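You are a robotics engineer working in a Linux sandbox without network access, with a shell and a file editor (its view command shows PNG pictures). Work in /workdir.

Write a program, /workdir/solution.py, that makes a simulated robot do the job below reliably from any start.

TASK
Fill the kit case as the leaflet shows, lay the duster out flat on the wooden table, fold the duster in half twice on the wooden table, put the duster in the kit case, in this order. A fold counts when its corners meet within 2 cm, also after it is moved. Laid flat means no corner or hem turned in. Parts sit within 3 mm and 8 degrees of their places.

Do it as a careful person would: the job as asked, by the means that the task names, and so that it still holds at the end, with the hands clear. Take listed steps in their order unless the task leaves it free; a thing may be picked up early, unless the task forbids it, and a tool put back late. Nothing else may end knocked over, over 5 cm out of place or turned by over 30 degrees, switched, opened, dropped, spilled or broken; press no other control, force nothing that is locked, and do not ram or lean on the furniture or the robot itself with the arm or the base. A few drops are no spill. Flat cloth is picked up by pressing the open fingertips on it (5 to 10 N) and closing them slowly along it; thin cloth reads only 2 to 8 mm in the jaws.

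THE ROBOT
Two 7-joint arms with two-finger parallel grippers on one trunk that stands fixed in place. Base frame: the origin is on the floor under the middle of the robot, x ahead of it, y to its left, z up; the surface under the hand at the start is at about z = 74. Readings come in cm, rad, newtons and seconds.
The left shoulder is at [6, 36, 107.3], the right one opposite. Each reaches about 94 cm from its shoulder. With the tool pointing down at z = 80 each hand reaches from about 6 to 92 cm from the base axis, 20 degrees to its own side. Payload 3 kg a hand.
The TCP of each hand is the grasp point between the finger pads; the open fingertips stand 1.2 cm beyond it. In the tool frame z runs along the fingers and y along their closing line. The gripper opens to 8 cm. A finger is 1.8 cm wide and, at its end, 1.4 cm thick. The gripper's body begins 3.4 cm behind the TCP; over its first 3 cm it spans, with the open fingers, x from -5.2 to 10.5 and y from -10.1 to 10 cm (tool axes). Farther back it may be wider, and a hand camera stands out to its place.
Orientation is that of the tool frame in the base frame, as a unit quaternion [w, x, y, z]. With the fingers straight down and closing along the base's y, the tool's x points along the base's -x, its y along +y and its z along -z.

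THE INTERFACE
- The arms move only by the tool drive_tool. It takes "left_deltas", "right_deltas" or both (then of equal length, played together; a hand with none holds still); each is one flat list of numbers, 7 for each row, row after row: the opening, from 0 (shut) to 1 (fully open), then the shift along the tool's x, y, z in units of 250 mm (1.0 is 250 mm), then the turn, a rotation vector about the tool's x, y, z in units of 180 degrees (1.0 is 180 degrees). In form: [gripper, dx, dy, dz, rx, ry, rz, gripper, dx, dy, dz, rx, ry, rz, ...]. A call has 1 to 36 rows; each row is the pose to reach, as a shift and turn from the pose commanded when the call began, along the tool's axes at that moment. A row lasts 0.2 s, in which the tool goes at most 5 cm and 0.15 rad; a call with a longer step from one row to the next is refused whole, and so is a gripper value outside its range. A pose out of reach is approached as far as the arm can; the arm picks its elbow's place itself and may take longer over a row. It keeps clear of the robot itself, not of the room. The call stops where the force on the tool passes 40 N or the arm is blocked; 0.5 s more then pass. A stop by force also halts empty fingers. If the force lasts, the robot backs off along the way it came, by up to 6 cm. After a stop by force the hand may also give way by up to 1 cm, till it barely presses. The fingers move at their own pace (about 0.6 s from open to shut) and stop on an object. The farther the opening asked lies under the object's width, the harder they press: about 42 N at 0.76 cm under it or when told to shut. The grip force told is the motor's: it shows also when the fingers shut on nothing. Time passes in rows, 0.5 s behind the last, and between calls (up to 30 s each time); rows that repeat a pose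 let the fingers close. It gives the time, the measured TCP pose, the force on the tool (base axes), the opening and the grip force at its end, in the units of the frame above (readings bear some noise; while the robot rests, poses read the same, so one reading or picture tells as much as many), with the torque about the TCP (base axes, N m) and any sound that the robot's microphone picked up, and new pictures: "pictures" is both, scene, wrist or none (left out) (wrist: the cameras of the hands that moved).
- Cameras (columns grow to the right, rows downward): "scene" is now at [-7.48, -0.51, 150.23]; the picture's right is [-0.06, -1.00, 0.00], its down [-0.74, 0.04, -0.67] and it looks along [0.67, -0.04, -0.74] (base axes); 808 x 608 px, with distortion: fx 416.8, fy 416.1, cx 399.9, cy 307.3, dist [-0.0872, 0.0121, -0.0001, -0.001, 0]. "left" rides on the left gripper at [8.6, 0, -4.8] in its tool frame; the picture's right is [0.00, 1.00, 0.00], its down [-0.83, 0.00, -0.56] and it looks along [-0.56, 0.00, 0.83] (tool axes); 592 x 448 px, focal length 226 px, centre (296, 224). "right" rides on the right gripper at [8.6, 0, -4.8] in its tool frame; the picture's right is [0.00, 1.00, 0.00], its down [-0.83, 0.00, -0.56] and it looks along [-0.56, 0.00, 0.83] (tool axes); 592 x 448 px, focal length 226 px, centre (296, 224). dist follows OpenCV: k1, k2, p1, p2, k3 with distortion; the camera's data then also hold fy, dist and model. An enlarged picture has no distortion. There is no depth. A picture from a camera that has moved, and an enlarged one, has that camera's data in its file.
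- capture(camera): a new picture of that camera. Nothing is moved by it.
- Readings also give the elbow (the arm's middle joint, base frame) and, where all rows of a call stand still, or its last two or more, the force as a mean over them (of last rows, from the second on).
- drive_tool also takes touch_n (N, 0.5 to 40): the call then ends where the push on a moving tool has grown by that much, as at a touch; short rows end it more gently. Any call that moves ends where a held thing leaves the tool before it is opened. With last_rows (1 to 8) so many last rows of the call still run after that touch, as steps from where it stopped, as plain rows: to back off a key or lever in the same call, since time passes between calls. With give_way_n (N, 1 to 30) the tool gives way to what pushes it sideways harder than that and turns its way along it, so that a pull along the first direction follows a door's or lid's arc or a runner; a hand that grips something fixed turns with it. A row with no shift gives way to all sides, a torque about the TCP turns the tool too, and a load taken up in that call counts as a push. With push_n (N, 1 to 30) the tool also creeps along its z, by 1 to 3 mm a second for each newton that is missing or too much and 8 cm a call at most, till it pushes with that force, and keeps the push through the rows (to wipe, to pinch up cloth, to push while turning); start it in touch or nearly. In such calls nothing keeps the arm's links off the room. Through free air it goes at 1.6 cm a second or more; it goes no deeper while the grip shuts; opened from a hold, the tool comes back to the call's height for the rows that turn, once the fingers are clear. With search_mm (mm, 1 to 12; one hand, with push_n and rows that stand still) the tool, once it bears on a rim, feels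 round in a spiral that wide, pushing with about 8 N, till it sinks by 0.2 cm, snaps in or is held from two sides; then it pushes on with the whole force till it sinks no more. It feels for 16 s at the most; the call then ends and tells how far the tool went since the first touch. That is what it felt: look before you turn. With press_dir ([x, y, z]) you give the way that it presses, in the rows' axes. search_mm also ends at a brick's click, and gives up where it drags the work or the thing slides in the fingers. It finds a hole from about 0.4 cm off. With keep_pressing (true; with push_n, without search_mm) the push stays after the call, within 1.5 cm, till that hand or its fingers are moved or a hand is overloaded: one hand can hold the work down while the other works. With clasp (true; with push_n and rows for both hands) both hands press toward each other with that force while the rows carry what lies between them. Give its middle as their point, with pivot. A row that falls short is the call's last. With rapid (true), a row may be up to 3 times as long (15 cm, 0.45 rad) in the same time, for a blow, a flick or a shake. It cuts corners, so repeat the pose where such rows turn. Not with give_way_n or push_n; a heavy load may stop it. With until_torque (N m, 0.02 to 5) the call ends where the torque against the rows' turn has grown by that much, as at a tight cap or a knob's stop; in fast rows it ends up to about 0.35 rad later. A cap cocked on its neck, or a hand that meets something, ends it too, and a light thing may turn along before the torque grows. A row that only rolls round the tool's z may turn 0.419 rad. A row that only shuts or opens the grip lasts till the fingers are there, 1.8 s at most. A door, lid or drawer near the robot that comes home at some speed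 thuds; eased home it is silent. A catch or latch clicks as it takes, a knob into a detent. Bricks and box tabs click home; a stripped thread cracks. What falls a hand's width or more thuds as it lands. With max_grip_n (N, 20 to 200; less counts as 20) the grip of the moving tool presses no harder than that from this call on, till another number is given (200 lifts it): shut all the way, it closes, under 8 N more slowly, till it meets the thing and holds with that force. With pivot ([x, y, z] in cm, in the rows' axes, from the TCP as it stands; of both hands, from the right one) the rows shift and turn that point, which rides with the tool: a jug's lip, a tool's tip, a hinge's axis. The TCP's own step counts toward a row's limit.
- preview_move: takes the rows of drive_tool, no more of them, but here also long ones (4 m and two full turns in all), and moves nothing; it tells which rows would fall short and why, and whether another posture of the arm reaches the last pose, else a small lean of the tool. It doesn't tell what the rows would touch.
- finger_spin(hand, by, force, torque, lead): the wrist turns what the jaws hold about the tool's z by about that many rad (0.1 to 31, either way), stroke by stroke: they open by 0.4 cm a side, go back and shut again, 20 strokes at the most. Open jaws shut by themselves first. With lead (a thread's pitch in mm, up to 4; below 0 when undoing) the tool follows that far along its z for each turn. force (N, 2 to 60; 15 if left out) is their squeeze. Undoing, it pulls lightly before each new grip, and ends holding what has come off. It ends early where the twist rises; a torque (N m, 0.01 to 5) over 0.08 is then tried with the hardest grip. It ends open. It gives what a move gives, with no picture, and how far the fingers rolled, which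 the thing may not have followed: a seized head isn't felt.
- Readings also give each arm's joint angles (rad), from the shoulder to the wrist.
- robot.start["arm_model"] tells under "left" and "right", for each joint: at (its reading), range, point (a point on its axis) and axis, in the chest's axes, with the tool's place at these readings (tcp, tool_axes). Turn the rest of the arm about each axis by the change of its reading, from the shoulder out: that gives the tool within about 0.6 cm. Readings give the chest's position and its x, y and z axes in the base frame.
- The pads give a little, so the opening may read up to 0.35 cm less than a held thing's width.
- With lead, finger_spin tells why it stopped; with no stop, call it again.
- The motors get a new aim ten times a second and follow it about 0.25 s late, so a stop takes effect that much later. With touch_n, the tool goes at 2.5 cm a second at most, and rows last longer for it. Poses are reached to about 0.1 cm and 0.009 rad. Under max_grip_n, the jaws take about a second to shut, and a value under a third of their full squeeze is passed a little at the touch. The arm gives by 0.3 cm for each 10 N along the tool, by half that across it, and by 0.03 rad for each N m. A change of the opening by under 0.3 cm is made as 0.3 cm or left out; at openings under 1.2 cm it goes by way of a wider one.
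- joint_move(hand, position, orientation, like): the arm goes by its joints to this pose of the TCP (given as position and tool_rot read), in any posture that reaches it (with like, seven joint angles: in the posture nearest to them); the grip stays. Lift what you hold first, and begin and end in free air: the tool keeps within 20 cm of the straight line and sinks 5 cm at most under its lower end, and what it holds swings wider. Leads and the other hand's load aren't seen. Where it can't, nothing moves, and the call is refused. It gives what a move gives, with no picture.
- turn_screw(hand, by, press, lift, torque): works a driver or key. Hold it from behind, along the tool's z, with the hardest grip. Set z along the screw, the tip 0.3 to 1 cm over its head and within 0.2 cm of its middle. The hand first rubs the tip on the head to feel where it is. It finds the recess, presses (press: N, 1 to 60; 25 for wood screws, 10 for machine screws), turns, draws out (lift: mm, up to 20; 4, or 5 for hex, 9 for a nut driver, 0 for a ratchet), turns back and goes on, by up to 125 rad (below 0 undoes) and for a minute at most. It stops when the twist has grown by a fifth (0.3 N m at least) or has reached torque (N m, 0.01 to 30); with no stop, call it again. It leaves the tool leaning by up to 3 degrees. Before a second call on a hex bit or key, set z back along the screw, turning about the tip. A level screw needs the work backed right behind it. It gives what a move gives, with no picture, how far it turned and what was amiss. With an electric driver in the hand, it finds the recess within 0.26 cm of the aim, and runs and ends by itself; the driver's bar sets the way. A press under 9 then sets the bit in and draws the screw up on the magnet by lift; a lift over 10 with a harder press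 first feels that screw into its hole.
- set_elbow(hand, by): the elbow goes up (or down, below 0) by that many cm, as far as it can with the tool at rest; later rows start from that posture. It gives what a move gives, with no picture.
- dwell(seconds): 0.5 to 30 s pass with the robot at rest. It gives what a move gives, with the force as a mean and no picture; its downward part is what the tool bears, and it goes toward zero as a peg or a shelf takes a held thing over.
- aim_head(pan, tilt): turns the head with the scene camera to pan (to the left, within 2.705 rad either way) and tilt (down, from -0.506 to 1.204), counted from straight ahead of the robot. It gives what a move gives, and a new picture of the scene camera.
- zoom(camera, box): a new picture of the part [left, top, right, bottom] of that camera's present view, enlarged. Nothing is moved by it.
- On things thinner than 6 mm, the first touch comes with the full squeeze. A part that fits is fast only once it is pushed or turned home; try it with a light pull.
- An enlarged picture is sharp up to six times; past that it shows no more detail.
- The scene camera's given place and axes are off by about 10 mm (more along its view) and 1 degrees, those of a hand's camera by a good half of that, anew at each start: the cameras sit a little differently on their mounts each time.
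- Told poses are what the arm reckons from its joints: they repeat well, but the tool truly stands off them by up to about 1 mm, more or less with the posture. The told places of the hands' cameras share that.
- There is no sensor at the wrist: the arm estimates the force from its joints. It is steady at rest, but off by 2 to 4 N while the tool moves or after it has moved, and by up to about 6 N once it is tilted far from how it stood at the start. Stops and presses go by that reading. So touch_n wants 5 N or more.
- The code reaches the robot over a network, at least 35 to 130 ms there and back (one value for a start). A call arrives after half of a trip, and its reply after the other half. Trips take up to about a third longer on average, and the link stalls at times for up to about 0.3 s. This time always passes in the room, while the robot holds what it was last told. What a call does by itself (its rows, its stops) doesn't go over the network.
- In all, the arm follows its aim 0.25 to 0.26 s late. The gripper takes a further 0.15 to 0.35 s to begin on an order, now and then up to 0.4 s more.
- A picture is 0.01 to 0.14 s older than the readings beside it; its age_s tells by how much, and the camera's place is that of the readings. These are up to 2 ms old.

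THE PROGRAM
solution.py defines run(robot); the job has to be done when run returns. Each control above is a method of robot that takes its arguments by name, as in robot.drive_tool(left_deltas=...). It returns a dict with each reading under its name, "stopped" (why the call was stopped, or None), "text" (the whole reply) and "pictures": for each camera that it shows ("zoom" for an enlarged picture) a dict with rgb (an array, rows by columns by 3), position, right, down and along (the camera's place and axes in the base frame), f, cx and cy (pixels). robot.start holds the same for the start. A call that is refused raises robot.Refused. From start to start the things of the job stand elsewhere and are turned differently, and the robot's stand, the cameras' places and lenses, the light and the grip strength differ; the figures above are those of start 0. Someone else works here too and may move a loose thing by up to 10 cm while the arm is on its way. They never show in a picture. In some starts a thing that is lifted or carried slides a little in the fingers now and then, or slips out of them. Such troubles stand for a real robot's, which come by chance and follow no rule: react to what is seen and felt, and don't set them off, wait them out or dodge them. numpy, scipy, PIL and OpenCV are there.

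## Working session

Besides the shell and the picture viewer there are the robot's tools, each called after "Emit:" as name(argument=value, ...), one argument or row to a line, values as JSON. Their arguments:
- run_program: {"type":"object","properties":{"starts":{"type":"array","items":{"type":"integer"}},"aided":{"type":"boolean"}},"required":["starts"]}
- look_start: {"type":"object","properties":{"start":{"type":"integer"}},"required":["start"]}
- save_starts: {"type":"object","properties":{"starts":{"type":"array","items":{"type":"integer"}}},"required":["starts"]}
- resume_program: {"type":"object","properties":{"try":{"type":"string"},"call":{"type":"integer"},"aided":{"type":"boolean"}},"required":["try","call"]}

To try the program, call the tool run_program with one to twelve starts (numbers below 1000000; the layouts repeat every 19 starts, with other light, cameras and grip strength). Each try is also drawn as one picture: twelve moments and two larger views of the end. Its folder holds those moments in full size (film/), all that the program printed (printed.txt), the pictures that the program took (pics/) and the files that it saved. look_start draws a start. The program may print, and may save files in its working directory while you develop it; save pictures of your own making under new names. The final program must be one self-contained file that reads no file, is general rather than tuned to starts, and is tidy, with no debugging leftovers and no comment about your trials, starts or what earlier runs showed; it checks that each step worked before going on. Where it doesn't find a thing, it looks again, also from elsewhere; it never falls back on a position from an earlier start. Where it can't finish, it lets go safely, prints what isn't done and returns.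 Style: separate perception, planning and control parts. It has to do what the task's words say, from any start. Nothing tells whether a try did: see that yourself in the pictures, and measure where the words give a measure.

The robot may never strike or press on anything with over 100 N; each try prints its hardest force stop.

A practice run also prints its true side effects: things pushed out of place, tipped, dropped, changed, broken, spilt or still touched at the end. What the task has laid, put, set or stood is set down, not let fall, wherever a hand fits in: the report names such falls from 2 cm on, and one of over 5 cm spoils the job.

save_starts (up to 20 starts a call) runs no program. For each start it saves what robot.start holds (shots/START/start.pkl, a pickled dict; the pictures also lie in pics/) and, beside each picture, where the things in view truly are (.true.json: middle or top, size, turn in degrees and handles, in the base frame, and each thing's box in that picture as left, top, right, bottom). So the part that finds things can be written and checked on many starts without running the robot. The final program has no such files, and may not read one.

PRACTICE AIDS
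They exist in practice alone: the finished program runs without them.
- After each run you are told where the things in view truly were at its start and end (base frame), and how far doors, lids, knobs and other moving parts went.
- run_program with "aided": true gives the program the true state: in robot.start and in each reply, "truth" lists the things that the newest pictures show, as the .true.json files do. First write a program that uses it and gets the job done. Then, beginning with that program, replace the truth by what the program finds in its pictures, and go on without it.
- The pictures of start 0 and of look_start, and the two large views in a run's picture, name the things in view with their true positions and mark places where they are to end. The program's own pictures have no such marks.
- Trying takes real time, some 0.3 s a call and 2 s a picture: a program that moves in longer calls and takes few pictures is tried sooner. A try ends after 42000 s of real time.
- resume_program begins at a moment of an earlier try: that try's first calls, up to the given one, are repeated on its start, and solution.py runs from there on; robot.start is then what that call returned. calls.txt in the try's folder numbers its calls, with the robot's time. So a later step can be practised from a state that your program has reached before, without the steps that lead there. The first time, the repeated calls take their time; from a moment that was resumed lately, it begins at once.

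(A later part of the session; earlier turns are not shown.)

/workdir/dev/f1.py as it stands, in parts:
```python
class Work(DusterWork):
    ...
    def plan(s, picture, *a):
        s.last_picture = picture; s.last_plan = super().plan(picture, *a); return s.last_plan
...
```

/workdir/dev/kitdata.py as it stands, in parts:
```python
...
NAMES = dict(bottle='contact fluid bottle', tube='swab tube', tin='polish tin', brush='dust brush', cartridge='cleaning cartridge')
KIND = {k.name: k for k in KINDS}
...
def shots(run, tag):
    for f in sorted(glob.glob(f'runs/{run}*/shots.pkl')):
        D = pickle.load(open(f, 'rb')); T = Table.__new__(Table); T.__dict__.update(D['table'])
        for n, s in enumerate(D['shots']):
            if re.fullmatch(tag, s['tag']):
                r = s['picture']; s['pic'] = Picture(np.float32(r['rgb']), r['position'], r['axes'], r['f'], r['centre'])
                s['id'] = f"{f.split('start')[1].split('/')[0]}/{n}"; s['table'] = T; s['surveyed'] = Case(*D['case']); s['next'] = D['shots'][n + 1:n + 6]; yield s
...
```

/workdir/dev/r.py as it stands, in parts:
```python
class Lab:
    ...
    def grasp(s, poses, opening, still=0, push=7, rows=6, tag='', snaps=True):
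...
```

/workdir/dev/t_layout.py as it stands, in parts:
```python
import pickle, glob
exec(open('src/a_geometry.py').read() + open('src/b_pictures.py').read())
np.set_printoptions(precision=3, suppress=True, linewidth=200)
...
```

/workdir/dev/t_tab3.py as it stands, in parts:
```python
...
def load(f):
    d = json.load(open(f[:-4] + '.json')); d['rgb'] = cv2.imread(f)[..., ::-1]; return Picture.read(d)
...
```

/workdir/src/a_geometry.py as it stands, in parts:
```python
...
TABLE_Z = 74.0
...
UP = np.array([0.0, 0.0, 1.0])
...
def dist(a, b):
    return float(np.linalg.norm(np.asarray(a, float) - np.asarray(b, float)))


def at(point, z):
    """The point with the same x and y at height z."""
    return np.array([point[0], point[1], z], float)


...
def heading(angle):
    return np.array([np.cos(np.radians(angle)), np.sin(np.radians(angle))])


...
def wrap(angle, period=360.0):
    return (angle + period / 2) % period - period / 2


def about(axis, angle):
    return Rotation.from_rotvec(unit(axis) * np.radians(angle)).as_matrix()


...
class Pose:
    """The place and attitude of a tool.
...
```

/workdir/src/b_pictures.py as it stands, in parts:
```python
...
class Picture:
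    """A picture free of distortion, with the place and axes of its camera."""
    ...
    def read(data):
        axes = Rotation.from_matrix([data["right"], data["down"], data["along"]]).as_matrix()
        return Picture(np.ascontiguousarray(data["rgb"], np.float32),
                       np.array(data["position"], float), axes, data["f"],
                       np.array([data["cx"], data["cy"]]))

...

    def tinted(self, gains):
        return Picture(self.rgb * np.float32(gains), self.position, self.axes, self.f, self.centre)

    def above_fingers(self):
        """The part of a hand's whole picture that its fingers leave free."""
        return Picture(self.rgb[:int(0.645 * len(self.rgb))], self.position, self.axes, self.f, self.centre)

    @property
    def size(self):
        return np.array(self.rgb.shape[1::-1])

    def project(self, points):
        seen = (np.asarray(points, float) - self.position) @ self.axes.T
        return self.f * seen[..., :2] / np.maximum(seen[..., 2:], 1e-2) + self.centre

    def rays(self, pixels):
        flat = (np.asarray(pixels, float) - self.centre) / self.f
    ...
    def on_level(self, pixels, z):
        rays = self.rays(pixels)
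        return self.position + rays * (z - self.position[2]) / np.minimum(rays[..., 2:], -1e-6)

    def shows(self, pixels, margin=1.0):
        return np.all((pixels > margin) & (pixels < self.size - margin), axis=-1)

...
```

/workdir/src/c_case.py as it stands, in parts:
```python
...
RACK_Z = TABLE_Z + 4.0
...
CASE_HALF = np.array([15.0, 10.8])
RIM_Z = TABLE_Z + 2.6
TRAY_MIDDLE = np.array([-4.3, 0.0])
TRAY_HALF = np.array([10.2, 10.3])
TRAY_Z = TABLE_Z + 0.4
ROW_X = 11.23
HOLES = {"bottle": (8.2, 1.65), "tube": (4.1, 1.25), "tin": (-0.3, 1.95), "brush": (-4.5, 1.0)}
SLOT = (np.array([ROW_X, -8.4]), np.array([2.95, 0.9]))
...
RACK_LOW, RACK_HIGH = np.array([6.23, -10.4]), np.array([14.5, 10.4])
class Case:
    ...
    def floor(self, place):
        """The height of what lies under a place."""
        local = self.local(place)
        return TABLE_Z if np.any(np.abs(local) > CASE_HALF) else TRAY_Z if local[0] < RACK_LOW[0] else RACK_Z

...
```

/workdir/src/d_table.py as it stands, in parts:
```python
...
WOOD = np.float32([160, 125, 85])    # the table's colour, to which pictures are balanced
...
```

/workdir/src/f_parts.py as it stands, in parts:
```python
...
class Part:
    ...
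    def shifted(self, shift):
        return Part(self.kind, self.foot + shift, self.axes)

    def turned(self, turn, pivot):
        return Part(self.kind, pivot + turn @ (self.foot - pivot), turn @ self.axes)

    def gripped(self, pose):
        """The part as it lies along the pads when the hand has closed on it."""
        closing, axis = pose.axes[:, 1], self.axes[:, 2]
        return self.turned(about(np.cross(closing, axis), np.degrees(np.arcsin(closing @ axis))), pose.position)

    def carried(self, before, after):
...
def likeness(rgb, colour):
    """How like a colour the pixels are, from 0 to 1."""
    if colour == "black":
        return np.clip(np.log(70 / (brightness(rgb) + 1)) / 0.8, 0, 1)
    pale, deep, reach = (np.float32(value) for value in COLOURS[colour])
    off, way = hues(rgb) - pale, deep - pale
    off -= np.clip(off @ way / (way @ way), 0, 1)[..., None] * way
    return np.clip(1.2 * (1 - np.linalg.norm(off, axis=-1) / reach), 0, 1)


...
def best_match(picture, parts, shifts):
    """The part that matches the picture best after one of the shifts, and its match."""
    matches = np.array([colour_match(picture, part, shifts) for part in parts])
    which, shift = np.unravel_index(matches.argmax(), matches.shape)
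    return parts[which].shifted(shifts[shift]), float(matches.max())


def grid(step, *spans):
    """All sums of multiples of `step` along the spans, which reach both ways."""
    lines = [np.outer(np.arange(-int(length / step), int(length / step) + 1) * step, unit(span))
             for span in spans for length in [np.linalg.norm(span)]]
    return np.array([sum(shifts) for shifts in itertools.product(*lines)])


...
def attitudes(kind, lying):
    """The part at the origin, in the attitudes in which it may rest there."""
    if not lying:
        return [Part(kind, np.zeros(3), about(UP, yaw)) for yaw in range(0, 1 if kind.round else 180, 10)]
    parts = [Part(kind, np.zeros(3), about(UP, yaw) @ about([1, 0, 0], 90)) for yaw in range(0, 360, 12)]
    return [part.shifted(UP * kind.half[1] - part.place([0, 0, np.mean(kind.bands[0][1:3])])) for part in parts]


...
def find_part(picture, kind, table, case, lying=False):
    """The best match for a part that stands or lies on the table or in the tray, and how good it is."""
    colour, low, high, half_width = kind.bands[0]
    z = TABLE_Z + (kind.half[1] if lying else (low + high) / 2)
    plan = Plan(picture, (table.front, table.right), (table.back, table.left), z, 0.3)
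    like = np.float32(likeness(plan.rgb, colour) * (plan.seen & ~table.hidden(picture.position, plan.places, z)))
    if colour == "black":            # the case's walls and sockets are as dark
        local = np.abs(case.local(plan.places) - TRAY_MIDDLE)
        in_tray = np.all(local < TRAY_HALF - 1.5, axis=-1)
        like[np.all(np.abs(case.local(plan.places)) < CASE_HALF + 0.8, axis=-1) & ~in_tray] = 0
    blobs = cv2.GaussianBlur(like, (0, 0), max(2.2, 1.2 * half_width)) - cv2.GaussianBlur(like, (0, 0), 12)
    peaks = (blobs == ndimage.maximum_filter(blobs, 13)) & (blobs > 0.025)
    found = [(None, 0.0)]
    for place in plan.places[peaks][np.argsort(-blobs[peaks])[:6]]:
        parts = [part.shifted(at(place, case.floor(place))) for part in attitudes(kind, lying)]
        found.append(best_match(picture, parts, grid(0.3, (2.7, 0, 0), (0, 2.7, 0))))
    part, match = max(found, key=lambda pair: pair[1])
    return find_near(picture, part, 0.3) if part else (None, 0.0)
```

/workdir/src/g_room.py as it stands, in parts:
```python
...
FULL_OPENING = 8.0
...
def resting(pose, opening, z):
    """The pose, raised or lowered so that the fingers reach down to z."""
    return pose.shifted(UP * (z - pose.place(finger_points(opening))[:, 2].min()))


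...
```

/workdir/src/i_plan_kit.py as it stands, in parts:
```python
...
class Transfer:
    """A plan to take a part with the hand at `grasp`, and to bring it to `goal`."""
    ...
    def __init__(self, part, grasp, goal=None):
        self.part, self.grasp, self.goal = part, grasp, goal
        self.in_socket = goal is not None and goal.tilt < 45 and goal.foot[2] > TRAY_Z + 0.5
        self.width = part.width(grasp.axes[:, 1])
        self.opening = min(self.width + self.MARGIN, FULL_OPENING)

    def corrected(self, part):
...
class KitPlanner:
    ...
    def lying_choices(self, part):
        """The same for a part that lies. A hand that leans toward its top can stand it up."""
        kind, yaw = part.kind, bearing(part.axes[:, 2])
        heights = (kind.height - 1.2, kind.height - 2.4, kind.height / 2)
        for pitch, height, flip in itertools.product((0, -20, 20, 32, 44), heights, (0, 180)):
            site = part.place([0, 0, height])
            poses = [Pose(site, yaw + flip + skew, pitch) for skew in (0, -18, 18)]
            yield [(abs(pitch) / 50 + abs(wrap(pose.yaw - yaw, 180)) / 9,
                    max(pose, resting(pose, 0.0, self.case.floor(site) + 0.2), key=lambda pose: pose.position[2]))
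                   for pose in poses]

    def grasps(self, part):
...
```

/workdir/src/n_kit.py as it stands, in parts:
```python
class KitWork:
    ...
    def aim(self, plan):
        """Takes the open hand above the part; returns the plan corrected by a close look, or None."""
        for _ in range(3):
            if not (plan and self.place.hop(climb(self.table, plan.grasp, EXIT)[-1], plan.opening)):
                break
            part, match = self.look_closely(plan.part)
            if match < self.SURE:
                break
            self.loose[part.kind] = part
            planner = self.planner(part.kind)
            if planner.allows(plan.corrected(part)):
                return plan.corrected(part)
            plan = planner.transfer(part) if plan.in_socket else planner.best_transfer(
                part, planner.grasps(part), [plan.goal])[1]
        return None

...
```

Emit:
run_program(
  starts=[0,1,4,5,8,10,11,12,15,16],
  aided=true,
)

```text
start 0: the program ran to its end; ended at 55 s after 47 calls; force stops 0; side effects: none; picture: runs/052_start0/film.png
truly, at the start (base frame, cm): contact fluid bottle middle [50.6, -56.9, 78.3], turned -3.0 degrees; swab tube middle [69.2, -50.6, 78.3], turned 2.0 degrees; polish tin middle [42.2, -56.1, 76.8], turned 97.0 degrees; dust brush middle [64.4, -53.1, 77.8], turned -86.0 degrees; cleaning cartridge middle [83.7, -44.5, 77.3], turned -151.0 degrees; duster middle [63.3, 26.4, 76.1], its own corners [[58.1, 19.7, 74.2], [51.3, 28.1, 74.8], [67.1, 22.5, 79.4], [64.8, 20.5, 74.1]], 21% lying open; wooden table top [70.0, -6.5, 74.0], turned 90.0 degrees; kit case top [50.7, -34.0, 74.4], turned 90.0 degrees; leaflet middle [87.5, -15.6, 87.3], turned -93.0 degrees; kit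 case middle [55.0, -34.0, 76.0], turned -90.0 degrees
truly, at the end (base frame, cm): contact fluid bottle middle [50.6, -56.9, 78.3], turned -3.0 degrees; swab tube middle [69.2, -50.6, 78.3], turned 2.0 degrees; polish tin middle [42.2, -56.1, 76.8], turned 97.0 degrees; dust brush middle [64.4, -53.1, 77.8], turned -86.0 degrees; cleaning cartridge middle [83.7, -44.5, 77.3], turned -151.0 degrees; duster middle [63.3, 26.4, 76.1], its own corners [[58.1, 19.7, 74.2], [51.3, 28.1, 74.8], [67.1, 22.5, 79.4], [64.8, 20.5, 74.1]], 21% lying open; wooden table top [70.0, -6.5, 74.0], turned 90.0 degrees; kit case top [50.7, -34.0, 74.4], turned 90.0 degrees; kit case middle [55.0, -34.0, 76.0], turned -90.0 degrees; leaflet middle [87.5, -15.6, 87.3], turned -93.0 degrees

start 1: the program ran to its end; ended at 63 s after 50 calls; force stops 0; side effects: none; picture: runs/052_start1/film.png
truly, at the start (base frame, cm): contact fluid bottle middle [61.5, -61.2, 78.3], turned -57.0 degrees; swab tube middle [52.5, -67.8, 78.3], turned -130.0 degrees; polish tin middle [45.0, -66.7, 76.8], turned 165.0 degrees; dust brush middle [52.0, -62.2, 77.8], turned -112.0 degrees; cleaning cartridge middle [63.4, -66.7, 77.3], turned -12.0 degrees; duster middle [62.5, 19.4, 76.2], its own corners [[62.4, 13.8, 74.1], [51.6, 16.0, 74.1], [65.2, 17.0, 79.5], [71.6, 14.5, 74.1]], 21% lying open; wooden table top [70.0, -16.5, 74.0], turned 90.0 degrees; kit case top [50.7, -44.0, 74.4], turned 90.0 degrees
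truly, at the end (base frame, cm): contact fluid bottle middle [61.5, -61.2, 78.3], turned -57.0 degrees; swab tube middle [52.5, -67.8, 78.3], turned -130.0 degrees; polish tin middle [45.0, -66.7, 76.8], turned 165.0 degrees; dust brush middle [52.0, -62.2, 77.8], turned -112.0 degrees; cleaning cartridge middle [63.4, -66.7, 77.3], turned -12.0 degrees; duster middle [62.5, 19.4, 76.2], its own corners [[62.4, 13.8, 74.1], [51.6, 16.0, 74.1], [65.2, 17.0, 79.5], [71.6, 14.5, 74.1]], 21% lying open; wooden table top [70.0, -16.5, 74.0], turned 90.0 degrees; kit case top [50.7, -44.0, 74.4], turned 90.0 degrees; kit case middle [55.0, -44.0, 76.0], turned -90.0 degrees; leaflet middle [85.7, -35.5, 87.3], turned -83.0 degrees; grey supply plug middle [56.0, 50.9, 74.6], turned -180.0 degrees

start 4: the program ran to its end; ended at 434 s after 224 calls; force stops 0; side effects: none; picture: runs/052_start4/film.png
truly, at the start (base frame, cm): contact fluid bottle middle [46.1, -61.3, 78.3], turned -86.0 degrees; swab tube middle [65.8, -58.1, 78.3], turned 113.0 degrees; polish tin middle [38.8, -61.4, 76.8], turned 128.0 degrees; dust brush middle [46.2, -54.9, 77.8], turned -90.0 degrees; cleaning cartridge middle [74.5, -60.2, 77.3], turned 81.0 degrees; duster middle [58.6, 15.0, 75.9], its own corners [[55.3, 8.7, 74.1], [46.8, 16.4, 74.7], [61.1, 11.7, 78.4], [67.6, 7.0, 74.5]], 22% lying open; wooden table top [65.0, -11.5, 74.0], turned 90.0 degrees; kit case top [45.7, -39.0, 74.4], turned 90.0 degrees; leaflet middle [77.6, -9.7, 87.3], turned -90.0 degrees; kit case middle [50.0, -39.0, 76.0], turned -90.0 degrees
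truly, at the end (base frame, cm): contact fluid bottle middle [46.1, -61.3, 78.3], turned -86.0 degrees; swab tube middle [65.8, -58.1, 78.3], turned 113.0 degrees; polish tin middle [38.8, -61.4, 76.8], turned 128.0 degrees; dust brush middle [49.8, -13.2, 74.9], turned -60.0 degrees; cleaning cartridge middle [74.5, -60.2, 77.3], turned 81.0 degrees; duster middle [58.6, 15.0, 75.9], its own corners [[55.3, 8.7, 74.1], [46.8, 16.4, 74.7], [61.1, 11.7, 78.4], [67.6, 7.0, 74.5]], 22% lying open; wooden table top [65.0, -11.5, 74.0], turned 90.0 degrees; kit case top [45.7, -39.0, 74.4], turned 90.0 degrees; leaflet middle [77.6, -9.7, 87.3], turned -90.0 degrees; kit case middle [50.0, -39.0, 76.0], turned -90.0 degrees; grey supply plug middle [51.0, 55.9, 74.6], turned -180.0 degrees
unfinished the brush is not in its socket

start 5: the program ran to its end; ended at 313 s after 171 calls; force stops 0; side effects: none; picture: runs/052_start5/film.png
truly, at the start (base frame, cm): contact fluid bottle middle [42.9, -75.0, 78.3], turned 29.0 degrees; swab tube middle [37.5, -67.2, 78.3], turned -101.0 degrees; polish tin middle [79.7, -67.6, 76.8], turned -94.0 degrees; dust brush middle [48.9, -69.4, 77.8], turned -101.0 degrees; cleaning cartridge middle [69.4, -71.5, 77.3], turned -70.0 degrees; duster middle [59.5, 15.6, 76.4], its own corners [[56.2, 10.4, 74.1], [48.2, 18.0, 74.1], [62.5, 12.9, 80.1], [63.0, 8.5, 74.1]], 20% lying open; wooden table top [65.0, -21.5, 74.0], turned 90.0 degrees; kit case top [45.7, -49.0, 74.4], turned 90.0 degrees
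truly, at the end (base frame, cm): contact fluid bottle middle [42.9, -75.0, 78.3], turned 29.0 degrees; swab tube middle [37.5, -67.2, 78.3], turned -101.0 degrees; polish tin middle [72.4, -42.1, 75.9], turned 17.0 degrees; dust brush middle [48.9, -69.4, 77.8], turned -101.0 degrees; cleaning cartridge middle [69.4, -71.5, 77.3], turned -70.0 degrees; duster middle [59.5, 15.6, 76.4], its own corners [[56.2, 10.4, 74.1], [48.2, 18.0, 74.1], [62.5, 12.9, 80.1], [63.0, 8.5, 74.1]], 20% lying open; wooden table top [65.0, -21.5, 74.0], turned 90.0 degrees; kit case top [45.7, -49.0, 74.4], turned 90.0 degrees; kit case middle [50.0, -49.0, 76.0], turned -90.0 degrees; grey supply plug middle [51.0, 45.9, 74.6], turned -180.0 degrees; red phono plug middle [46.0, 59.0, 74.6], turned -180.0 degrees
unfinished the tin is not in its socket

start 8: the program ran to its end; ended at 312 s after 180 calls; force stops 0; side effects: none; picture: runs/052_start8/film.png
truly, at the start (base frame, cm): contact fluid bottle middle [61.4, -52.0, 78.3], turned 59.0 degrees; swab tube middle [69.1, -49.1, 78.3], turned -98.0 degrees; polish tin middle [75.4, -35.1, 76.8], turned -173.0 degrees; dust brush middle [47.6, -47.9, 77.8], turned -123.0 degrees; cleaning cartridge middle [37.8, -46.7, 77.3], turned -95.0 degrees; duster middle [61.7, 25.6, 76.2], its own corners [[57.2, 21.5, 74.1], [50.8, 31.9, 74.1], [62.4, 22.9, 78.6], [67.3, 16.1, 74.1]], 23% lying open; wooden table top [65.0, -1.5, 74.0], turned 90.0 degrees; kit case top [45.7, -29.0, 74.4], turned 90.0 degrees; kit case middle [50.0, -29.0, 76.0], turned -90.0 degrees; leaflet middle [82.7, -3.2, 87.3], turned -85.0 degrees
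truly, at the end (base frame, cm): contact fluid bottle middle [47.9, -37.2, 76.0], turned -90.0 degrees; swab tube middle [69.1, -49.1, 78.3], turned -98.0 degrees; polish tin middle [75.4, -35.1, 76.8], turned -173.0 degrees; dust brush middle [49.8, -9.4, 77.8], turned -35.0 degrees; cleaning cartridge middle [42.8, -1.2, 77.3], turned 0.0 degrees; duster middle [61.7, 25.6, 76.2], its own corners [[57.2, 21.5, 74.1], [50.8, 31.9, 74.1], [62.4, 22.9, 78.6], [67.3, 16.1, 74.1]], 23% lying open; wooden table top [65.0, -1.5, 74.0], turned 90.0 degrees; kit case top [45.7, -29.0, 74.4], turned 90.0 degrees; kit case middle [50.0, -29.0, 76.0], turned -90.0 degrees
unfinished the bottle is not in its socket

start 10: the program ran to its end; ended at 162 s after 110 calls; force stops 0; side effects: none; picture: runs/052_start10/film.png
truly, at the start (base frame, cm): contact fluid bottle middle [69.7, -52.5, 78.3], turned 113.0 degrees; swab tube middle [63.2, -48.7, 78.3], turned -24.0 degrees; polish tin middle [41.2, -57.0, 76.8], turned -98.0 degrees; dust brush middle [67.6, -57.3, 77.8], turned -67.0 degrees; cleaning cartridge middle [41.7, -49.4, 77.3], turned 80.0 degrees; duster middle [55.6, 30.5, 76.0], its own corners [[54.5, 21.9, 74.1], [44.4, 28.0, 74.1], [55.9, 27.4, 78.2], [63.0, 23.5, 74.1]], 22% lying open; wooden table top [70.0, -6.5, 74.0], turned 90.0 degrees; kit case top [50.7, -34.0, 74.4], turned 90.0 degrees; kit case middle [55.0, -34.0, 76.0], turned -90.0 degrees
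truly, at the end (base frame, cm): contact fluid bottle middle [66.2, -25.9, 79.7], turned 115.0 degrees; swab tube middle [63.2, -48.7, 78.3], turned -24.0 degrees; polish tin middle [41.2, -57.0, 76.8], turned -98.0 degrees; dust brush middle [67.6, -57.3, 77.8], turned -67.0 degrees; cleaning cartridge middle [41.7, -49.4, 77.3], turned 80.0 degrees; duster middle [55.6, 30.5, 76.0], its own corners [[54.5, 21.9, 74.1], [44.4, 28.0, 74.1], [55.9, 27.4, 78.2], [63.0, 23.5, 74.1]], 22% lying open; wooden table top [70.0, -6.5, 74.0], turned 90.0 degrees; kit case top [50.7, -34.0, 74.4], turned 90.0 degrees; kit case middle [55.0, -34.0, 76.0], turned -90.0 degrees; leaflet middle [87.6, -26.6, 87.3], turned -79.0 degrees
done 156.7

start 11: the program ran to its end; ended at 366 s after 214 calls; force stops 0; side effects: none; picture: runs/052_start11/film.png
truly, at the start (base frame, cm): contact fluid bottle middle [50.0, -56.3, 78.3], turned -64.0 degrees; swab tube middle [40.6, -53.7, 78.3], turned 161.0 degrees; polish tin middle [63.2, -63.5, 76.8], turned -124.0 degrees; dust brush middle [66.8, -57.5, 77.8], turned -114.0 degrees; cleaning cartridge middle [79.5, -50.5, 77.3], turned -37.0 degrees; duster middle [67.7, 25.0, 76.2], its own corners [[64.9, 20.2, 74.1], [55.4, 24.3, 74.1], [70.9, 22.7, 79.2], [75.3, 18.9, 74.1]], 23% lying open; wooden table top [70.0, -11.5, 74.0], turned 90.0 degrees; kit case top [50.7, -39.0, 74.4], turned 90.0 degrees; leaflet middle [88.3, -10.4, 87.3], turned -82.0 degrees
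truly, at the end (base frame, cm): contact fluid bottle middle [50.0, -56.3, 78.3], turned -64.0 degrees; swab tube middle [48.1, -11.4, 78.3], turned -135.0 degrees; polish tin middle [63.2, -63.5, 76.8], turned -124.0 degrees; dust brush middle [69.4, -40.2, 78.9], turned 102.0 degrees; cleaning cartridge middle [79.5, -50.5, 77.3], turned -37.0 degrees; duster middle [67.7, 25.0, 76.2], its own corners [[64.9, 20.2, 74.1], [55.4, 24.3, 74.1], [70.9, 22.7, 79.2], [75.3, 18.9, 74.1]], 23% lying open; wooden table top [70.0, -11.5, 74.0], turned 90.0 degrees; kit case top [50.7, -39.0, 74.4], turned 90.0 degrees; kit case middle [55.0, -39.0, 76.0], turned -90.0 degrees; leaflet middle [88.3, -10.4, 87.3], turned -82.0 degrees
unfinished the brush is not in its socket

start 12: the program ran to its end; ended at 305 s after 185 calls; force stops 0; side effects: none; picture: runs/052_start12/film.png
truly, at the start (base frame, cm): contact fluid bottle middle [55.8, -57.5, 78.3], turned -1.0 degrees; swab tube middle [45.2, -54.2, 78.3], turned 139.0 degrees; polish tin middle [76.1, -45.5, 76.8], turned -103.0 degrees; dust brush middle [50.9, -59.1, 77.8], turned -118.0 degrees; cleaning cartridge middle [63.1, -54.4, 77.3], turned 39.0 degrees; duster middle [54.5, 15.4, 76.2], its own corners [[50.3, 10.3, 74.1], [43.9, 20.7, 74.1], [56.3, 12.1, 78.9], [61.0, 3.2, 74.1]], 23% lying open; wooden table top [65.0, -11.5, 74.0], turned 90.0 degrees; kit case top [45.7, -39.0, 74.4], turned 90.0 degrees; kit case middle [50.0, -39.0, 76.0], turned -90.0 degrees; leaflet middle [79.1, -12.0, 87.3], turned -87.0 degrees
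truly, at the end (base frame, cm): contact fluid bottle middle [61.8, -58.9, 75.6], turned 78.0 degrees; swab tube middle [45.2, -54.2, 78.3], turned 139.0 degrees; polish tin middle [76.1, -45.5, 76.8], turned -103.0 degrees; dust brush middle [49.8, -13.2, 77.8], turned -25.0 degrees; cleaning cartridge middle [45.8, -23.8, 74.8], turned -178.0 degrees; duster middle [54.5, 15.4, 76.2], its own corners [[50.3, 10.3, 74.1], [43.9, 20.7, 74.1], [56.3, 12.1, 78.9], [61.0, 3.2, 74.1]], 23% lying open; wooden table top [65.0, -11.5, 74.0], turned 90.0 degrees; kit case top [45.7, -39.0, 74.4], turned 90.0 degrees; kit case middle [50.0, -39.0, 76.0], turned -90.0 degrees; grey supply plug middle [51.0, 55.9, 74.6], turned -180.0 degrees
unfinished the bottle is not in its socket

start 15: the program ran to its end; ended at 190 s after 125 calls; force stops 0; side effects: none; picture: runs/052_start15/film.png
truly, at the start (base frame, cm): contact fluid bottle middle [69.9, -41.8, 78.3], turned 125.0 degrees; swab tube middle [64.2, -39.6, 78.3], turned 54.0 degrees; polish tin middle [51.5, -57.0, 76.8], turned -15.0 degrees; dust brush middle [43.1, -51.0, 77.8], turned -65.0 degrees; cleaning cartridge middle [33.4, -51.1, 77.3], turned -24.0 degrees; duster middle [54.4, 27.2, 76.1], its own corners [[51.0, 23.1, 74.1], [42.4, 29.6, 74.1], [59.0, 24.9, 78.6], [62.6, 19.3, 74.1]], 23% lying open; wooden table top [60.0, -6.5, 74.0], turned 90.0 degrees; kit case top [40.7, -34.0, 74.4], turned 90.0 degrees; leaflet middle [75.6, -5.7, 87.3], turned -80.0 degrees; kit case middle [45.0, -34.0, 76.0], turned -90.0 degrees
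truly, at the end (base frame, cm): contact fluid bottle middle [56.3, -25.8, 79.7], turned 0.0 degrees; swab tube middle [64.2, -39.6, 78.3], turned 54.0 degrees; polish tin middle [51.5, -57.0, 76.8], turned -15.0 degrees; dust brush middle [43.1, -51.0, 77.8], turned -65.0 degrees; cleaning cartridge middle [33.4, -51.1, 77.3], turned -24.0 degrees; duster middle [54.4, 27.2, 76.1], its own corners [[51.0, 23.1, 74.1], [42.4, 29.6, 74.1], [59.0, 24.9, 78.6], [62.6, 19.3, 74.1]], 23% lying open; wooden table top [60.0, -6.5, 74.0], turned 90.0 degrees; kit case top [40.7, -34.0, 74.4], turned 90.0 degrees; kit case middle [45.0, -34.0, 76.0], turned -90.0 degrees; grey supply plug middle [46.0, 60.9, 74.6], turned -180.0 degrees
done 184.8

start 16: the program ran to its end; ended at 208 s after 143 calls; force stops 0; side effects: none; picture: runs/052_start16/film.png
truly, at the start (base frame, cm): contact fluid bottle middle [83.6, -40.5, 78.3], turned -100.0 degrees; swab tube middle [46.1, -43.6, 78.3], turned 40.0 degrees; polish tin middle [54.3, -47.1, 76.8], turned 168.0 degrees; dust brush middle [68.1, -48.1, 77.8], turned -103.0 degrees; cleaning cartridge middle [74.4, -47.0, 77.3], turned 115.0 degrees; duster middle [71.9, 30.1, 76.1], its own corners [[67.4, 23.7, 74.1], [60.6, 33.3, 74.2], [73.3, 26.1, 78.4], [75.6, 23.8, 74.1]], 22% lying open; wooden table top [75.0, -1.5, 74.0], turned 90.0 degrees; kit case top [55.7, -29.0, 74.4], turned 90.0 degrees; kit case middle [60.0, -29.0, 76.0], turned -90.0 degrees
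truly, at the end (base frame, cm): contact fluid bottle middle [83.6, -40.5, 78.3], turned -100.0 degrees; swab tube middle [46.1, -43.6, 78.3], turned 40.0 degrees; polish tin middle [54.3, -47.1, 76.8], turned 168.0 degrees; dust brush middle [68.1, -48.1, 77.8], turned -103.0 degrees; cleaning cartridge middle [71.4, -37.4, 78.7], turned -180.0 degrees; duster middle [71.9, 30.1, 76.1], its own corners [[67.4, 23.7, 74.1], [60.6, 33.3, 74.2], [73.3, 26.1, 78.4], [75.6, 23.8, 74.1]], 22% lying open; wooden table top [75.0, -1.5, 74.0], turned 90.0 degrees; kit case top [55.8, -29.0, 74.4], turned 90.0 degrees; kit case middle [60.1, -29.0, 76.0], turned -90.0 degrees; leaflet middle [92.0, -13.4, 87.3], turned -87.0 degrees
done 201.7
```

```bash
cd /workdir && for s in 4 12 11; do echo "== $s"; sed -n '/^DROPPED/,$p' runs/052_start$s/log.txt | grep -E "^(DROPPED|PARTS|PLAN|TAKE|HOPFAIL|ASIDE|INSERT|CLOSE|HELD|DOWN)|STOP.*(block|left the|force on the tool pass)" | sed -E 's/^PARTS.*('"'"'(brush|bottle)'"'"': \([^)]*\)).*/PARTS \1/' | cut -c1-170 | head -24; done
```

```text
== 4
DROPPED brush
PARTS 'brush': ([47.2, -38.3], 90, ([0.13, 0.02, -0.05], 90, 0)
PLAN ('brush', [50.1, -35.9, 75.8], [40.0, 0.0, 0.0], [30.0, 0.0, 0.0], False)
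CLOSE brush 0.76 moved [-0.09  0.05  0.  ] err ([0.03, 0.09, -0.05], 90, 0)
TAKE True brush 1.77 1.9
HELD brush 1.77 ([0.13, -0.01, 0.04], 90, 0)
DOWN brush [-0.   -0.02 -0.02] [0.5 0.  0.9]
PARTS 'brush': ([46.6, -15.3], 90, ([0.03, -0.11, 0.05], 90, 0)
PLAN ('brush', [52.1, -12.0, 75.6], [211.0, -20.0, 0.0], [120.0, 70.0, 0.0], np.False_)
CLOSE brush 0.3 moved [0.07 0.17 0.  ] err ([0.13, 0.0, 0.05], 90, 0)
PARTS 'brush': ([46.4, -15.3], 90, ([-0.17, -0.12, 0.05], 90, 0)
PLAN ('brush', [51.9, -12.0, 75.6], [211.0, -20.0, 0.0], [120.0, 70.0, 0.0], np.False_)
CLOSE brush 0.32 moved [0.24 0.21 0.  ] err ([0.11, 0.02, 0.05], 90, 0)
PARTS 'brush': ([50.4, -12.9], 90, ([-2.77, -1.52, 0.05], 90, 0)
PLAN ('brush', [44.8, -16.0, 75.6], [29.0, -20.0, 0.0], [30.0, 70.0, -0.0], np.False_)
CLOSE brush 0.46 moved [-0.9  -0.56  0.  ] err ([-3.63, -2.12, 0.05], 90, 0)
PARTS 'brush': ([46.6, -15.3], 90, ([0.07, -0.19, 0.05], 90, 0)
PLAN ('brush', [52.1, -12.1, 75.6], [210.0, -20.0, 0.0], [120.0, 70.0, 0.0], np.False_)
CLOSE brush 0.31 moved [0.08 0.26 0.  ] err ([0.14, 0.1, 0.05], 90, 0)
PARTS 'brush': ([46.5, -15.4], 90, ([-0.0, -0.22, 0.05], 90, 0)
PLAN ('brush', [52.0, -12.1, 75.6], [211.0, -20.0, 0.0], [120.0, 70.0, -0.0], np.False_)
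CLOSE brush 0.32 moved [0.07 0.36 0.  ] err ([0.07, 0.13, 0.05], 90, 0)
PARTS 'brush': ([46.6, -15.3], 90, ([0.07, -0.1, 0.05], 90, 0)
PLAN ('brush', [52.1, -12.0, 75.6], [211.0, -20.0, 0.0], [120.0, 70.0, -0.0], np.False_)
== 12
DROPPED bottle
PARTS 'brush': ([51.0, -59.2], 0, ([0.07, -0.08, 0.0], 0, 0)
PLAN ('cartridge', [63.9, -53.9, 79.7], [310.0, 0.0, 0.0], [90.0, 0.0, 0.0], np.False_)
CLOSE cartridge 0.94 moved [-0.05 -0.08  0.  ] err ([0.0, 0.02, 0.0], 0, 1.2)
TAKE True cartridge 5.82 5.8
   #64 t=83.4 r25  r [ 51.9  -18.98  93.95] a=[70  0 -1] F=[0 1 1] w=4.92 e=-1 STOP in row 20 (right hand): the held thing left the tool; the commanded pose is now the me
HOPFAIL [ 49.91 -13.09  86.76] [90.25  0.05  0.  ] stopped in row 20 (right hand): the held thing left the tool; the commanded pose is now the measured one
HELD cartridge 4.92 ([5.0, 5.73, 14.79], 58, 9.2)
ASIDE
HELD cartridge 0.0 ([4.13, 10.67, 9.57], 90, -1.8)
PARTS 'brush': ([50.9, -59.2], 0, ([0.04, -0.09, 0.0], 0, 0)
PLAN ('brush', [50.9, -59.2, 79.2], [270.0, 0.0, 0.0], [0.0, 0.0, 0.0], np.False_)
CLOSE brush 0.57 moved [-0.04  0.06  0.  ] err ([0.0, -0.03, 0.0], 0, 0)
PARTS 'brush': ([60.4, -47.1], 90, ([13.34, 12.03, -2.85], 0, 0)
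PLAN None
PARTS 'brush': ([60.3, -47.4], 90, ([13.23, 11.77, -2.85], 0, 0)
PLAN None
PARTS 'brush': ([50.9, -59.1], 0, ([-0.03, 0.02, 0.0], 0, 0)
PLAN ('brush', [50.9, -59.1, 79.2], [270.0, 0.0, 0.0], [0.0, 0.0, 0.0], np.False_)
CLOSE brush 0.75 moved [ 0.04 -0.03  0.  ] err ([0.0, -0.01, 0.0], 0, 0)
TAKE True brush 1.75 1.9
HELD brush 1.77 ([-0.04, 0.05, 0.01], 0, 0)
DOWN brush [ 0.07 -0.1  -0.  ] [-0.5 -0.2  1.8]
PARTS 'brush': ([49.8, -13.1], 0, ([0.03, 0.05, 0.0], 0, 0)
== 11
DROPPED brush
PARTS 'brush': ([40.1, -49.6], 90, ([-25.55, -9.7, -3.95], 90, 0)
PLAN ('tube', [40.5, -53.8, 80.0], [30.0, 10.0, 0.0], [90.0, 10.0, 0.0], np.False_)
CLOSE tube 0.85 moved [0.14 0.1  0.  ] err ([0.04, 0.01, 0.0], 0, 0)
TAKE True tube 2.42 2.4
HELD tube 2.42 ([-0.03, 0.16, 0.89], 1, 0)
DOWN tube [ 0.13 -0.01  0.84] [1.2 0.1 1.2]
PARTS 'brush': ([40.2, -44.9], 90, ([-29.27, -8.53, -3.95], 90, 0)
PLAN ('brush', [40.1, -51.3, 75.4], [90.0, 0.0, 0.0], [180.0, 0.0, 0.0], False)
CLOSE brush 0.36 moved [ 1.13 -1.29  0.  ] err ([-28.28, -9.82, -3.95], 90, 0)
PARTS 'brush': ([65.7, -49.1], 90, ([0.08, -8.85, -3.95], 90, 0)
PLAN ('brush', [69.5, -49.0, 79.6], [-18.0, 20.0, 0.0], [12.0, 20.0, -0.0], False)
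CLOSE brush 0.65 moved [-1.39  1.4   0.  ] err ([-1.31, -7.49, -3.95], 90, 0)
PARTS 'brush': ([40.1, -45.0], 90, ([-29.24, -8.58, -3.95], 90, 0)
PLAN ('brush', [40.2, -51.4, 75.4], [91.0, 0.0, 0.0], [-180.0, 0.0, 0.0], False)
CLOSE brush 0.38 moved [ 1.11 -1.26  0.  ] err ([-28.23, -9.84, -3.95], 90, 0)
PARTS 'brush': ([40.1, -45.0], 90, ([-29.29, -8.59, -3.95], 90, 0)
PLAN ('brush', [40.1, -48.8, 75.8], [-72.0, 0.0, 0.0], [48.0, 0.0, 0.0], False)
CLOSE brush 0.33 moved [ 0.59 -0.77  0.  ] err ([-27.82, -9.26, -3.95], 90, 0)
PARTS 'brush': ([65.7, -49.1], 90, ([0.06, -8.86, -3.95], 90, 0)
PLAN ('brush', [69.5, -49.1, 79.6], [-18.0, 20.0, 0.0], [12.0, 20.0, 0.0], False)
CLOSE brush 0.63 moved [-1.4   1.42  0.  ] err ([-1.33, -7.49, -3.95], 90, 0)
PARTS 'brush': ([40.1, -44.9], 90, ([-29.26, -8.53, -3.95], 90, 0)
PLAN ('brush', [40.1, -51.3, 75.4], [90.0, 0.0, 0.0], [180.0, 0.0, 0.0], False)
```

```bash
cd /workdir && sed -n 1,45p src/c_case.py; cat dev/kitdata.py; python3 - <<'EOF'
import pickle, cv2, numpy as np
ims = []
for s, tag, n in ((4, 'close', 2), (11, 'over', 3), (12, 'over', 3), (8, 'over', 3), (5, 'over', 3), (4, 'over', 2)):
    D = [d for d in pickle.load(open(f'runs/052_start{s}/shots.pkl', 'rb'))['shots'] if d['tag'] == tag]
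    im = D[n]['picture']['rgb']
    if tag == 'over': im = im[20:290, 116:476]
    ims.append(cv2.resize(im, (400, 300), interpolation=cv2.INTER_AREA))
cv2.imwrite('v/a.png', np.vstack([np.hstack(ims[:3]), np.hstack(ims[3:])])[..., ::-1])
EOF
```

```text
# The kit case, measured from its middle: x runs from the tray to the rack of sockets.
RACK_Z = TABLE_Z + 4.0
SOCKET_Z = TABLE_Z + 1.4
CASE_HALF = np.array([15.0, 10.8])
RIM_Z = TABLE_Z + 2.6
TRAY_MIDDLE = np.array([-4.3, 0.0])
TRAY_HALF = np.array([10.2, 10.3])
TRAY_Z = TABLE_Z + 0.4
ROW_X = 11.23
HOLES = {"bottle": (8.2, 1.65), "tube": (4.1, 1.25), "tin": (-0.3, 1.95), "brush": (-4.5, 1.0)}
SLOT = (np.array([ROW_X, -8.4]), np.array([2.95, 0.9]))
LABEL = (np.array([7.38, 0.0]), np.array([0.66, 4.5]))
RACK_LOW, RACK_HIGH = np.array([6.23, -10.4]), np.array([14.5, 10.4])


class Case:
    def __init__(self, x, y, yaw):
        self.middle, self.yaw = np.array([x, y]), yaw

    def place(self, local, z=RACK_Z):
        local = np.asarray(local, float)[..., :2]
        flat = self.middle + local @ about(UP, self.yaw)[:2, :2].T
        return np.concatenate([flat, np.full_like(flat[..., :1], z)], -1)

    def local(self, points):
        return (np.asarray(points, float)[..., :2] - self.middle) @ about(UP, self.yaw)[:2, :2]

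    def socket(self, name, z=RACK_Z):
        return self.place([ROW_X, HOLES[name][0]] if name in HOLES else SLOT[0], z)

    def floor(self, place):
        """The height of what lies under a place."""
        local = self.local(place)
        return TABLE_Z if np.any(np.abs(local) > CASE_HALF) else TRAY_Z if local[0] < RACK_LOW[0] else RACK_Z

    def rack_corners(self):
        return self.place(list(itertools.product(*zip(RACK_LOW, RACK_HIGH))))

    def edges(self, names):
        """Points on the edges of the named sockets, the label and the rack; normals point to the bright side."""
        points, normals = [], []
        ring = np.array([heading(a) for a in range(0, 360, 10)])
        for name in names:
import sys, glob, pickle, time, re
exec(''.join(open(f).read() for f in sorted(glob.glob('src/*.py'))))
np.set_printoptions(precision=2, suppress=True, linewidth=200)
NAMES = dict(bottle='contact fluid bottle', tube='swab tube', tin='polish tin', brush='dust brush', cartridge='cleaning cartridge')
KIND = {k.name: k for k in KINDS}
def true_part(truth, k):
    t = truth.get(NAMES[k.name])
    return t and t['tilt'] < 4 and Part(k, np.array(t['centre']) - UP * k.height / 2, about(UP, t['yaw']))
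def shots(run, tag):
    for f in sorted(glob.glob(f'runs/{run}*/shots.pkl')):
        D = pickle.load(open(f, 'rb')); T = Table.__new__(Table); T.__dict__.update(D['table'])
        for n, s in enumerate(D['shots']):
            if re.fullmatch(tag, s['tag']):
                r = s['picture']; s['pic'] = Picture(np.float32(r['rgb']), r['position'], r['axes'], r['f'], r['centre'])
                s['id'] = f"{f.split('start')[1].split('/')[0]}/{n}"; s['table'] = T; s['surveyed'] = Case(*D['case']); s['next'] = D['shots'][n + 1:n + 6]; yield s
def draw(pic, part, im=None):
    im = np.uint8(np.clip(pic.rgb[..., ::-1], 0, 255)).copy() if im is None else im
    for P, N in part.edges(pic.position):
        for a, b in zip(pic.project(P), pic.project(P + N * .25)):
            cv2.line(im, tuple(np.int32(a * 8 - 4)), tuple(np.int32(b * 8 - 4)), (255, 0, 255), 1, cv2.LINE_AA, 3)
    return im
def montage(ims, c, W=400):
    ims = [cv2.resize(im, (W, int(W * 448 / 592)), interpolation=cv2.INTER_AREA) for im in ims]; ims += [ims[0] * 0] * (-len(ims) % c)
    cv2.imwrite('v/a.png', np.vstack([np.hstack(ims[k:k + c]) for k in range(0, len(ims), c)]))
```

View /workdir/v/a.png

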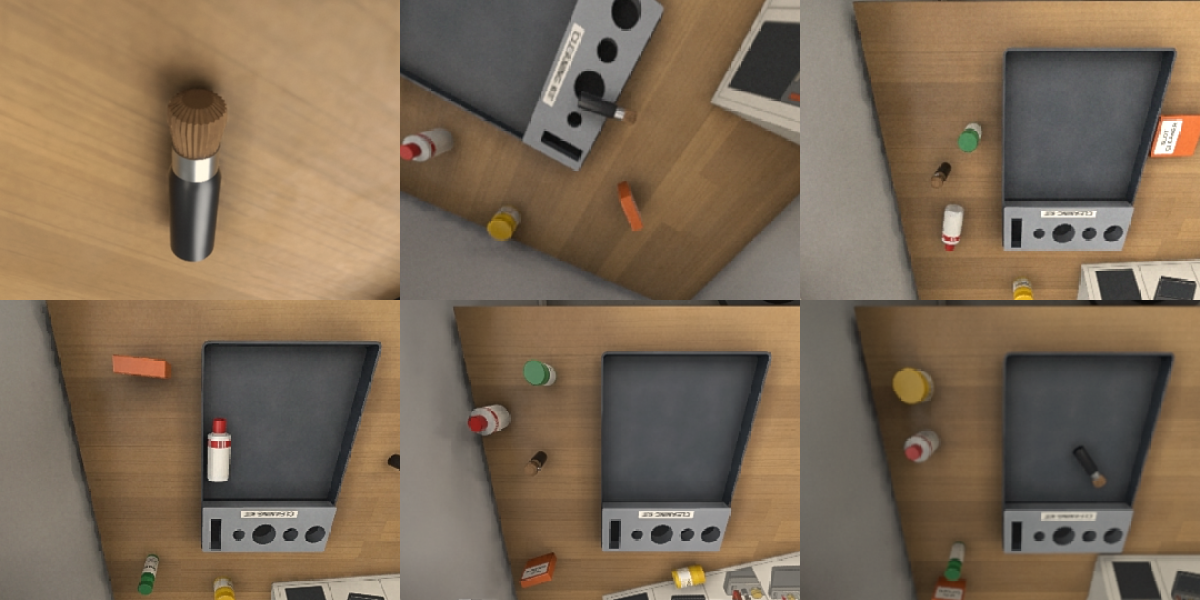

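```bash
cd /workdir && python3 - <<'EOF'
def sub(path, a, b):
    s = open(path).read(); assert s.count(a) == 1, (path, a, s.count(a)); open(path, 'w').write(s.replace(a, b))
sub('src/b_pictures.py', '''    @property
    def size(self):''', '''    def painted(self, things, colour):
        """The picture with convex things, given by points, painted over."""
        rgb = self.rgb.copy()
        for points in things:
            cv2.fillConvexPoly(rgb, cv2.convexHull(np.int32(self.project(points))), colour.tolist())
        return Picture(rgb, self.position, self.axes, self.f, self.centre)

    @property
    def size(self):''')
sub('src/c_case.py', '''    def edges(self, names):''', '''    def dark_things(self):
        """The corners of the walls, of the rack's face and of the sockets."""
        (x, y), ring = CASE_HALF, np.array([heading(angle) for angle in range(0, 360, 30)])
        square = np.array(list(itertools.product((-1, 1), repeat=2)))
        walls = [((side * x, 0), (0.5, y)) for side in (-1, 1)] + [((0, side * y), (x, 0.5)) for side in (-1, 1)]
        return ([np.vstack([self.place(middle + square * half, z) for z in (TABLE_Z, RIM_Z)]) for middle, half in walls]
                + [np.vstack([self.place(RACK_LOW * [1, side], z) for z in (TRAY_Z, RACK_Z) for side in (-1, 1)])]
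                + [self.place([ROW_X, y] + ring * (radius + 0.2)) for y, radius in HOLES.values()]
                + [self.place(SLOT[0] + square * (SLOT[1] + 0.2))])

    def edges(self, names):''')
sub('src/f_parts.py', '''    z = TABLE_Z + (kind.half[1] if lying else (low + high) / 2)
''', '''    if colour == "black":
        picture = picture.painted(case.dark_things(), WOOD / 2)
    z = TABLE_Z + (kind.half[1] if lying else (low + high) / 2)
''')
sub('src/f_parts.py', '''    if colour == "black":            # the case's walls and sockets are as dark
        local = np.abs(case.local(plan.places) - TRAY_MIDDLE)
        in_tray = np.all(local < TRAY_HALF - 1.5, axis=-1)
        like[np.all(np.abs(case.local(plan.places)) < CASE_HALF + 0.8, axis=-1) & ~in_tray] = 0
''', '')
sub('src/f_parts.py', '''        parts = [part.shifted(at(place, case.floor(place))) for part in attitudes(kind, lying)]
        found.append(best_match(picture, parts, grid(0.3, (2.7, 0, 0), (0, 2.7, 0))))
''', '''        on_rack = picture.on_level(picture.project(at(place, z)), z + RACK_Z - TABLE_Z)
        place = on_rack if case.floor(on_rack) == RACK_Z else place
        parts = [part.shifted(at(place, case.floor(place))) for part in attitudes(kind, lying)]
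        found.append(best_match(picture, parts, grid(0.3, (2.7, 0, 0), (0, 2.7, 0))))
''')
sub('src/n_kit.py', '''            if match < self.SURE:
                break
            self.loose''', '''            if match < (self.FOUND if part.tilt < 45 else 0.25):
                break
            self.loose''')
sub('src/i_plan_kit.py', '''        self.opening = min(self.width + self.MARGIN, FULL_OPENING)
''', '''        off_centre = abs(grasp.axes[:, 1] @ np.cross(part.axes[:, 2], np.cross(grasp.position - part.foot,
                                                                               part.axes[:, 2])))
        self.opening = min(self.width + self.MARGIN + 2 * off_centre, FULL_OPENING)
''')
sub('src/i_plan_kit.py', '''            poses = [Pose(site, yaw + flip + skew, pitch) for skew in (0, -18, 18)]
            yield [(abs(pitch) / 50 + abs(wrap(pose.yaw - yaw, 180)) / 9,
                    max(pose, resting(pose, 0.0, self.case.floor(site) + 0.2), key=lambda pose: pose.position[2]))
                   for pose in poses]
''', '''            aside = np.cross(UP, part.axes[:, 2]) * (FULL_OPENING - Transfer.MARGIN - 2 * kind.half[0]) / 2
            poses = [(abs(skew) / 9 + abs(shift) + abs(roll) / 6,
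                      Pose(site + aside * shift, yaw + flip + skew, pitch, roll))
                     for skew, shift, roll in ((0, 0, 0), (-18, 0, 0), (18, 0, 0), (0, -1, 0), (0, 1, 0),
                                               *itertools.product([0], (-1, 1), (-12, 12) if kind.round else ()))]
            yield [(cost + abs(pitch) / 50, max(pose, resting(pose, 5.0, self.case.floor(site) + 0.2),
                                                key=lambda pose: pose.position[2])) for cost, pose in poses]
''')
sub('src/f_parts.py', '''        """The part as it lies along the pads when the hand has closed on it."""
        closing, axis = pose.axes[:, 1], self.axes[:, 2]
        return self.turned(about(np.cross(closing, axis), np.degrees(np.arcsin(closing @ axis))), pose.position)
''', '''        """The part as it lies between the pads when the hand has closed on it."""
        closing, axis = pose.axes[:, 1], self.axes[:, 2]
        part = self.turned(about(np.cross(closing, axis), np.degrees(np.arcsin(closing @ axis))), pose.position)
        return part.shifted(closing * (closing @ (pose.position - part.foot)))
''')
EOF
cat > dev/t_k12.py <<'EOF'
exec(open('dev/kitdata.py').read())
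k = KIND['brush']; rows = []
for s in list(shots('052', 'over'))[::2] + list(shots('050', 'over'))[::4]:
    t = s['truth'].get(NAMES['brush']); c = s['truth']['kit case']; case = Case(*c['centre'][:2], c['yaw'] + 90)
    if not t or t['centre'][2] > 79.05: continue
    pic = s['pic'].above_fingers()
    if not pic.shows(pic.project(np.array(t['centre'])), 10): continue
    f = [find_part(pic, k, s['table'], case, lying) for lying in (False, True)]; p, m = max(f, key=lambda x: x[1])
    rows.append((s['id'], t['tilt'], round(m, 2), p and round(dist(p.middle, t['centre']), 1), p and round(p.tilt)))
good = [r for r in rows if r[3] is not None and r[3] < 1.2 and abs(r[1] - r[4]) < 20]
print(len(rows), len(good), np.percentile([r[2] for r in good], [0, 10, 50])); print([r for r in rows if r not in good]); print([r for r in good if r[1] > 45])
EOF
(python3 dev/t_k12.py > /tmp/a.txt 2>&1 & python3 dev/t_lie.py 0 60 | tail -12; wait; cat /tmp/a.txt | cut -c1-1500)
```

```text
3 bottle wall 9.3 case [  8. -20.] dir 42 ['bot_ p0>0', 'bot* p-20>70', 'bot p0>0'] 4.4
15 tube wall 28.8 case [20. -1.] dir 78 ['tub_ p0>0', 'tub* p44>-46', 'tub p0>0'] 6.9
12 bottle wall 10.9 case [  5. -18.] dir 162 ['bru* p0>0', 'car* p10>10', 'tub* p10>10', 'NONE'] 8.8
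7 bottle wall 24.0 case [24. -5.] dir -102 ['tub* p-15>-15', 'NONE'] 2.5
17 bottle wall 21.0 case [32. -8.] dir 6 ['car* p10>10', 'NONE'] 0.9
12 bottle wall 9.6 case [  9. -20.] dir 174 ['car* p0>0', 'bru* p0>0', 'tub* p10>10', 'NONE'] 7.5
13 cartridge wall 23.2 case [18. -6.] dir -90 ['NONE'] 0.2
1 tube wall 14.9 case [ 10. -14.] dir 18 ['car* p-8>-8', 'bru* p0>0', 'NONE'] 2.0
14 cartridge wall 8.2 case [ 17. -21.] dir 6 ['NONE'] 0.1
9 cartridge wall 5.6 case [ -3. -24.] dir -18 ['NONE'] 0.1
9 bottle wall 5.2 case [ 25. -24.] dir -150 ['tub* p0>0', 'NONE'] 3.0
0.8333333333333334
104 83 [0.25 0.59 0.75]
[('10/6', 0, 0.61, 6.1, 90), ('11/4', 90, 0.24, 35.4, 0), ('11/11', 90, 0.27, 16.0, 90), ('11/14', 90, 0.3, 36.0, 90), ('11/16', 90, 0.3, 26.8, 90), ('11/21', 90, 0.3, 16.0, 90), ('11/23', 90, 0.38, 61.4, 90), ('11/26', 90, 0.29, 37.6, 90), ('11/28', 90, 0.33, 30.2, 90), ('11/33', 90, 0.3, 16.1, 90), ('11/35', 90, 0.33, 61.4, 90), ('11/38', 90, 0.27, 36.4, 90), ('11/40', 90, 0.32, 29.6, 90), ('11/45', 90, 0.34, 16.0, 90), ('11/47', 90, 0.4, 61.4, 90), ('12/34', 0, 0.32, 20.6, 0), ('4/14', 90, 0.48, 3.2, 90), ('4/26', 90, 0.57, 3.1, 90), ('4/38', 90, 0.5, 3.1, 90), ('8/22', 0, 0.36, 49.2, 90), ('8/32', 0, 0.33, 69.9, 90)]
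[('11/6', 90, 0.33, 0.2, 90), ('11/18', 90, 0.39, 0.2, 90), ('11/30', 90, 0.33, 0.1, 90), ('11/42', 90, 0.25, 0.2, 90), ('4/4', 90, 0.65, 0.1, 90), ('4/9', 90, 0.66, 0.1, 90), ('4/12', 90, 0.67, 0.2, 90), ('4/24', 90, 0.64, 0.2, 90), ('4/36', 90, 0.69, 0.1, 90)]
```

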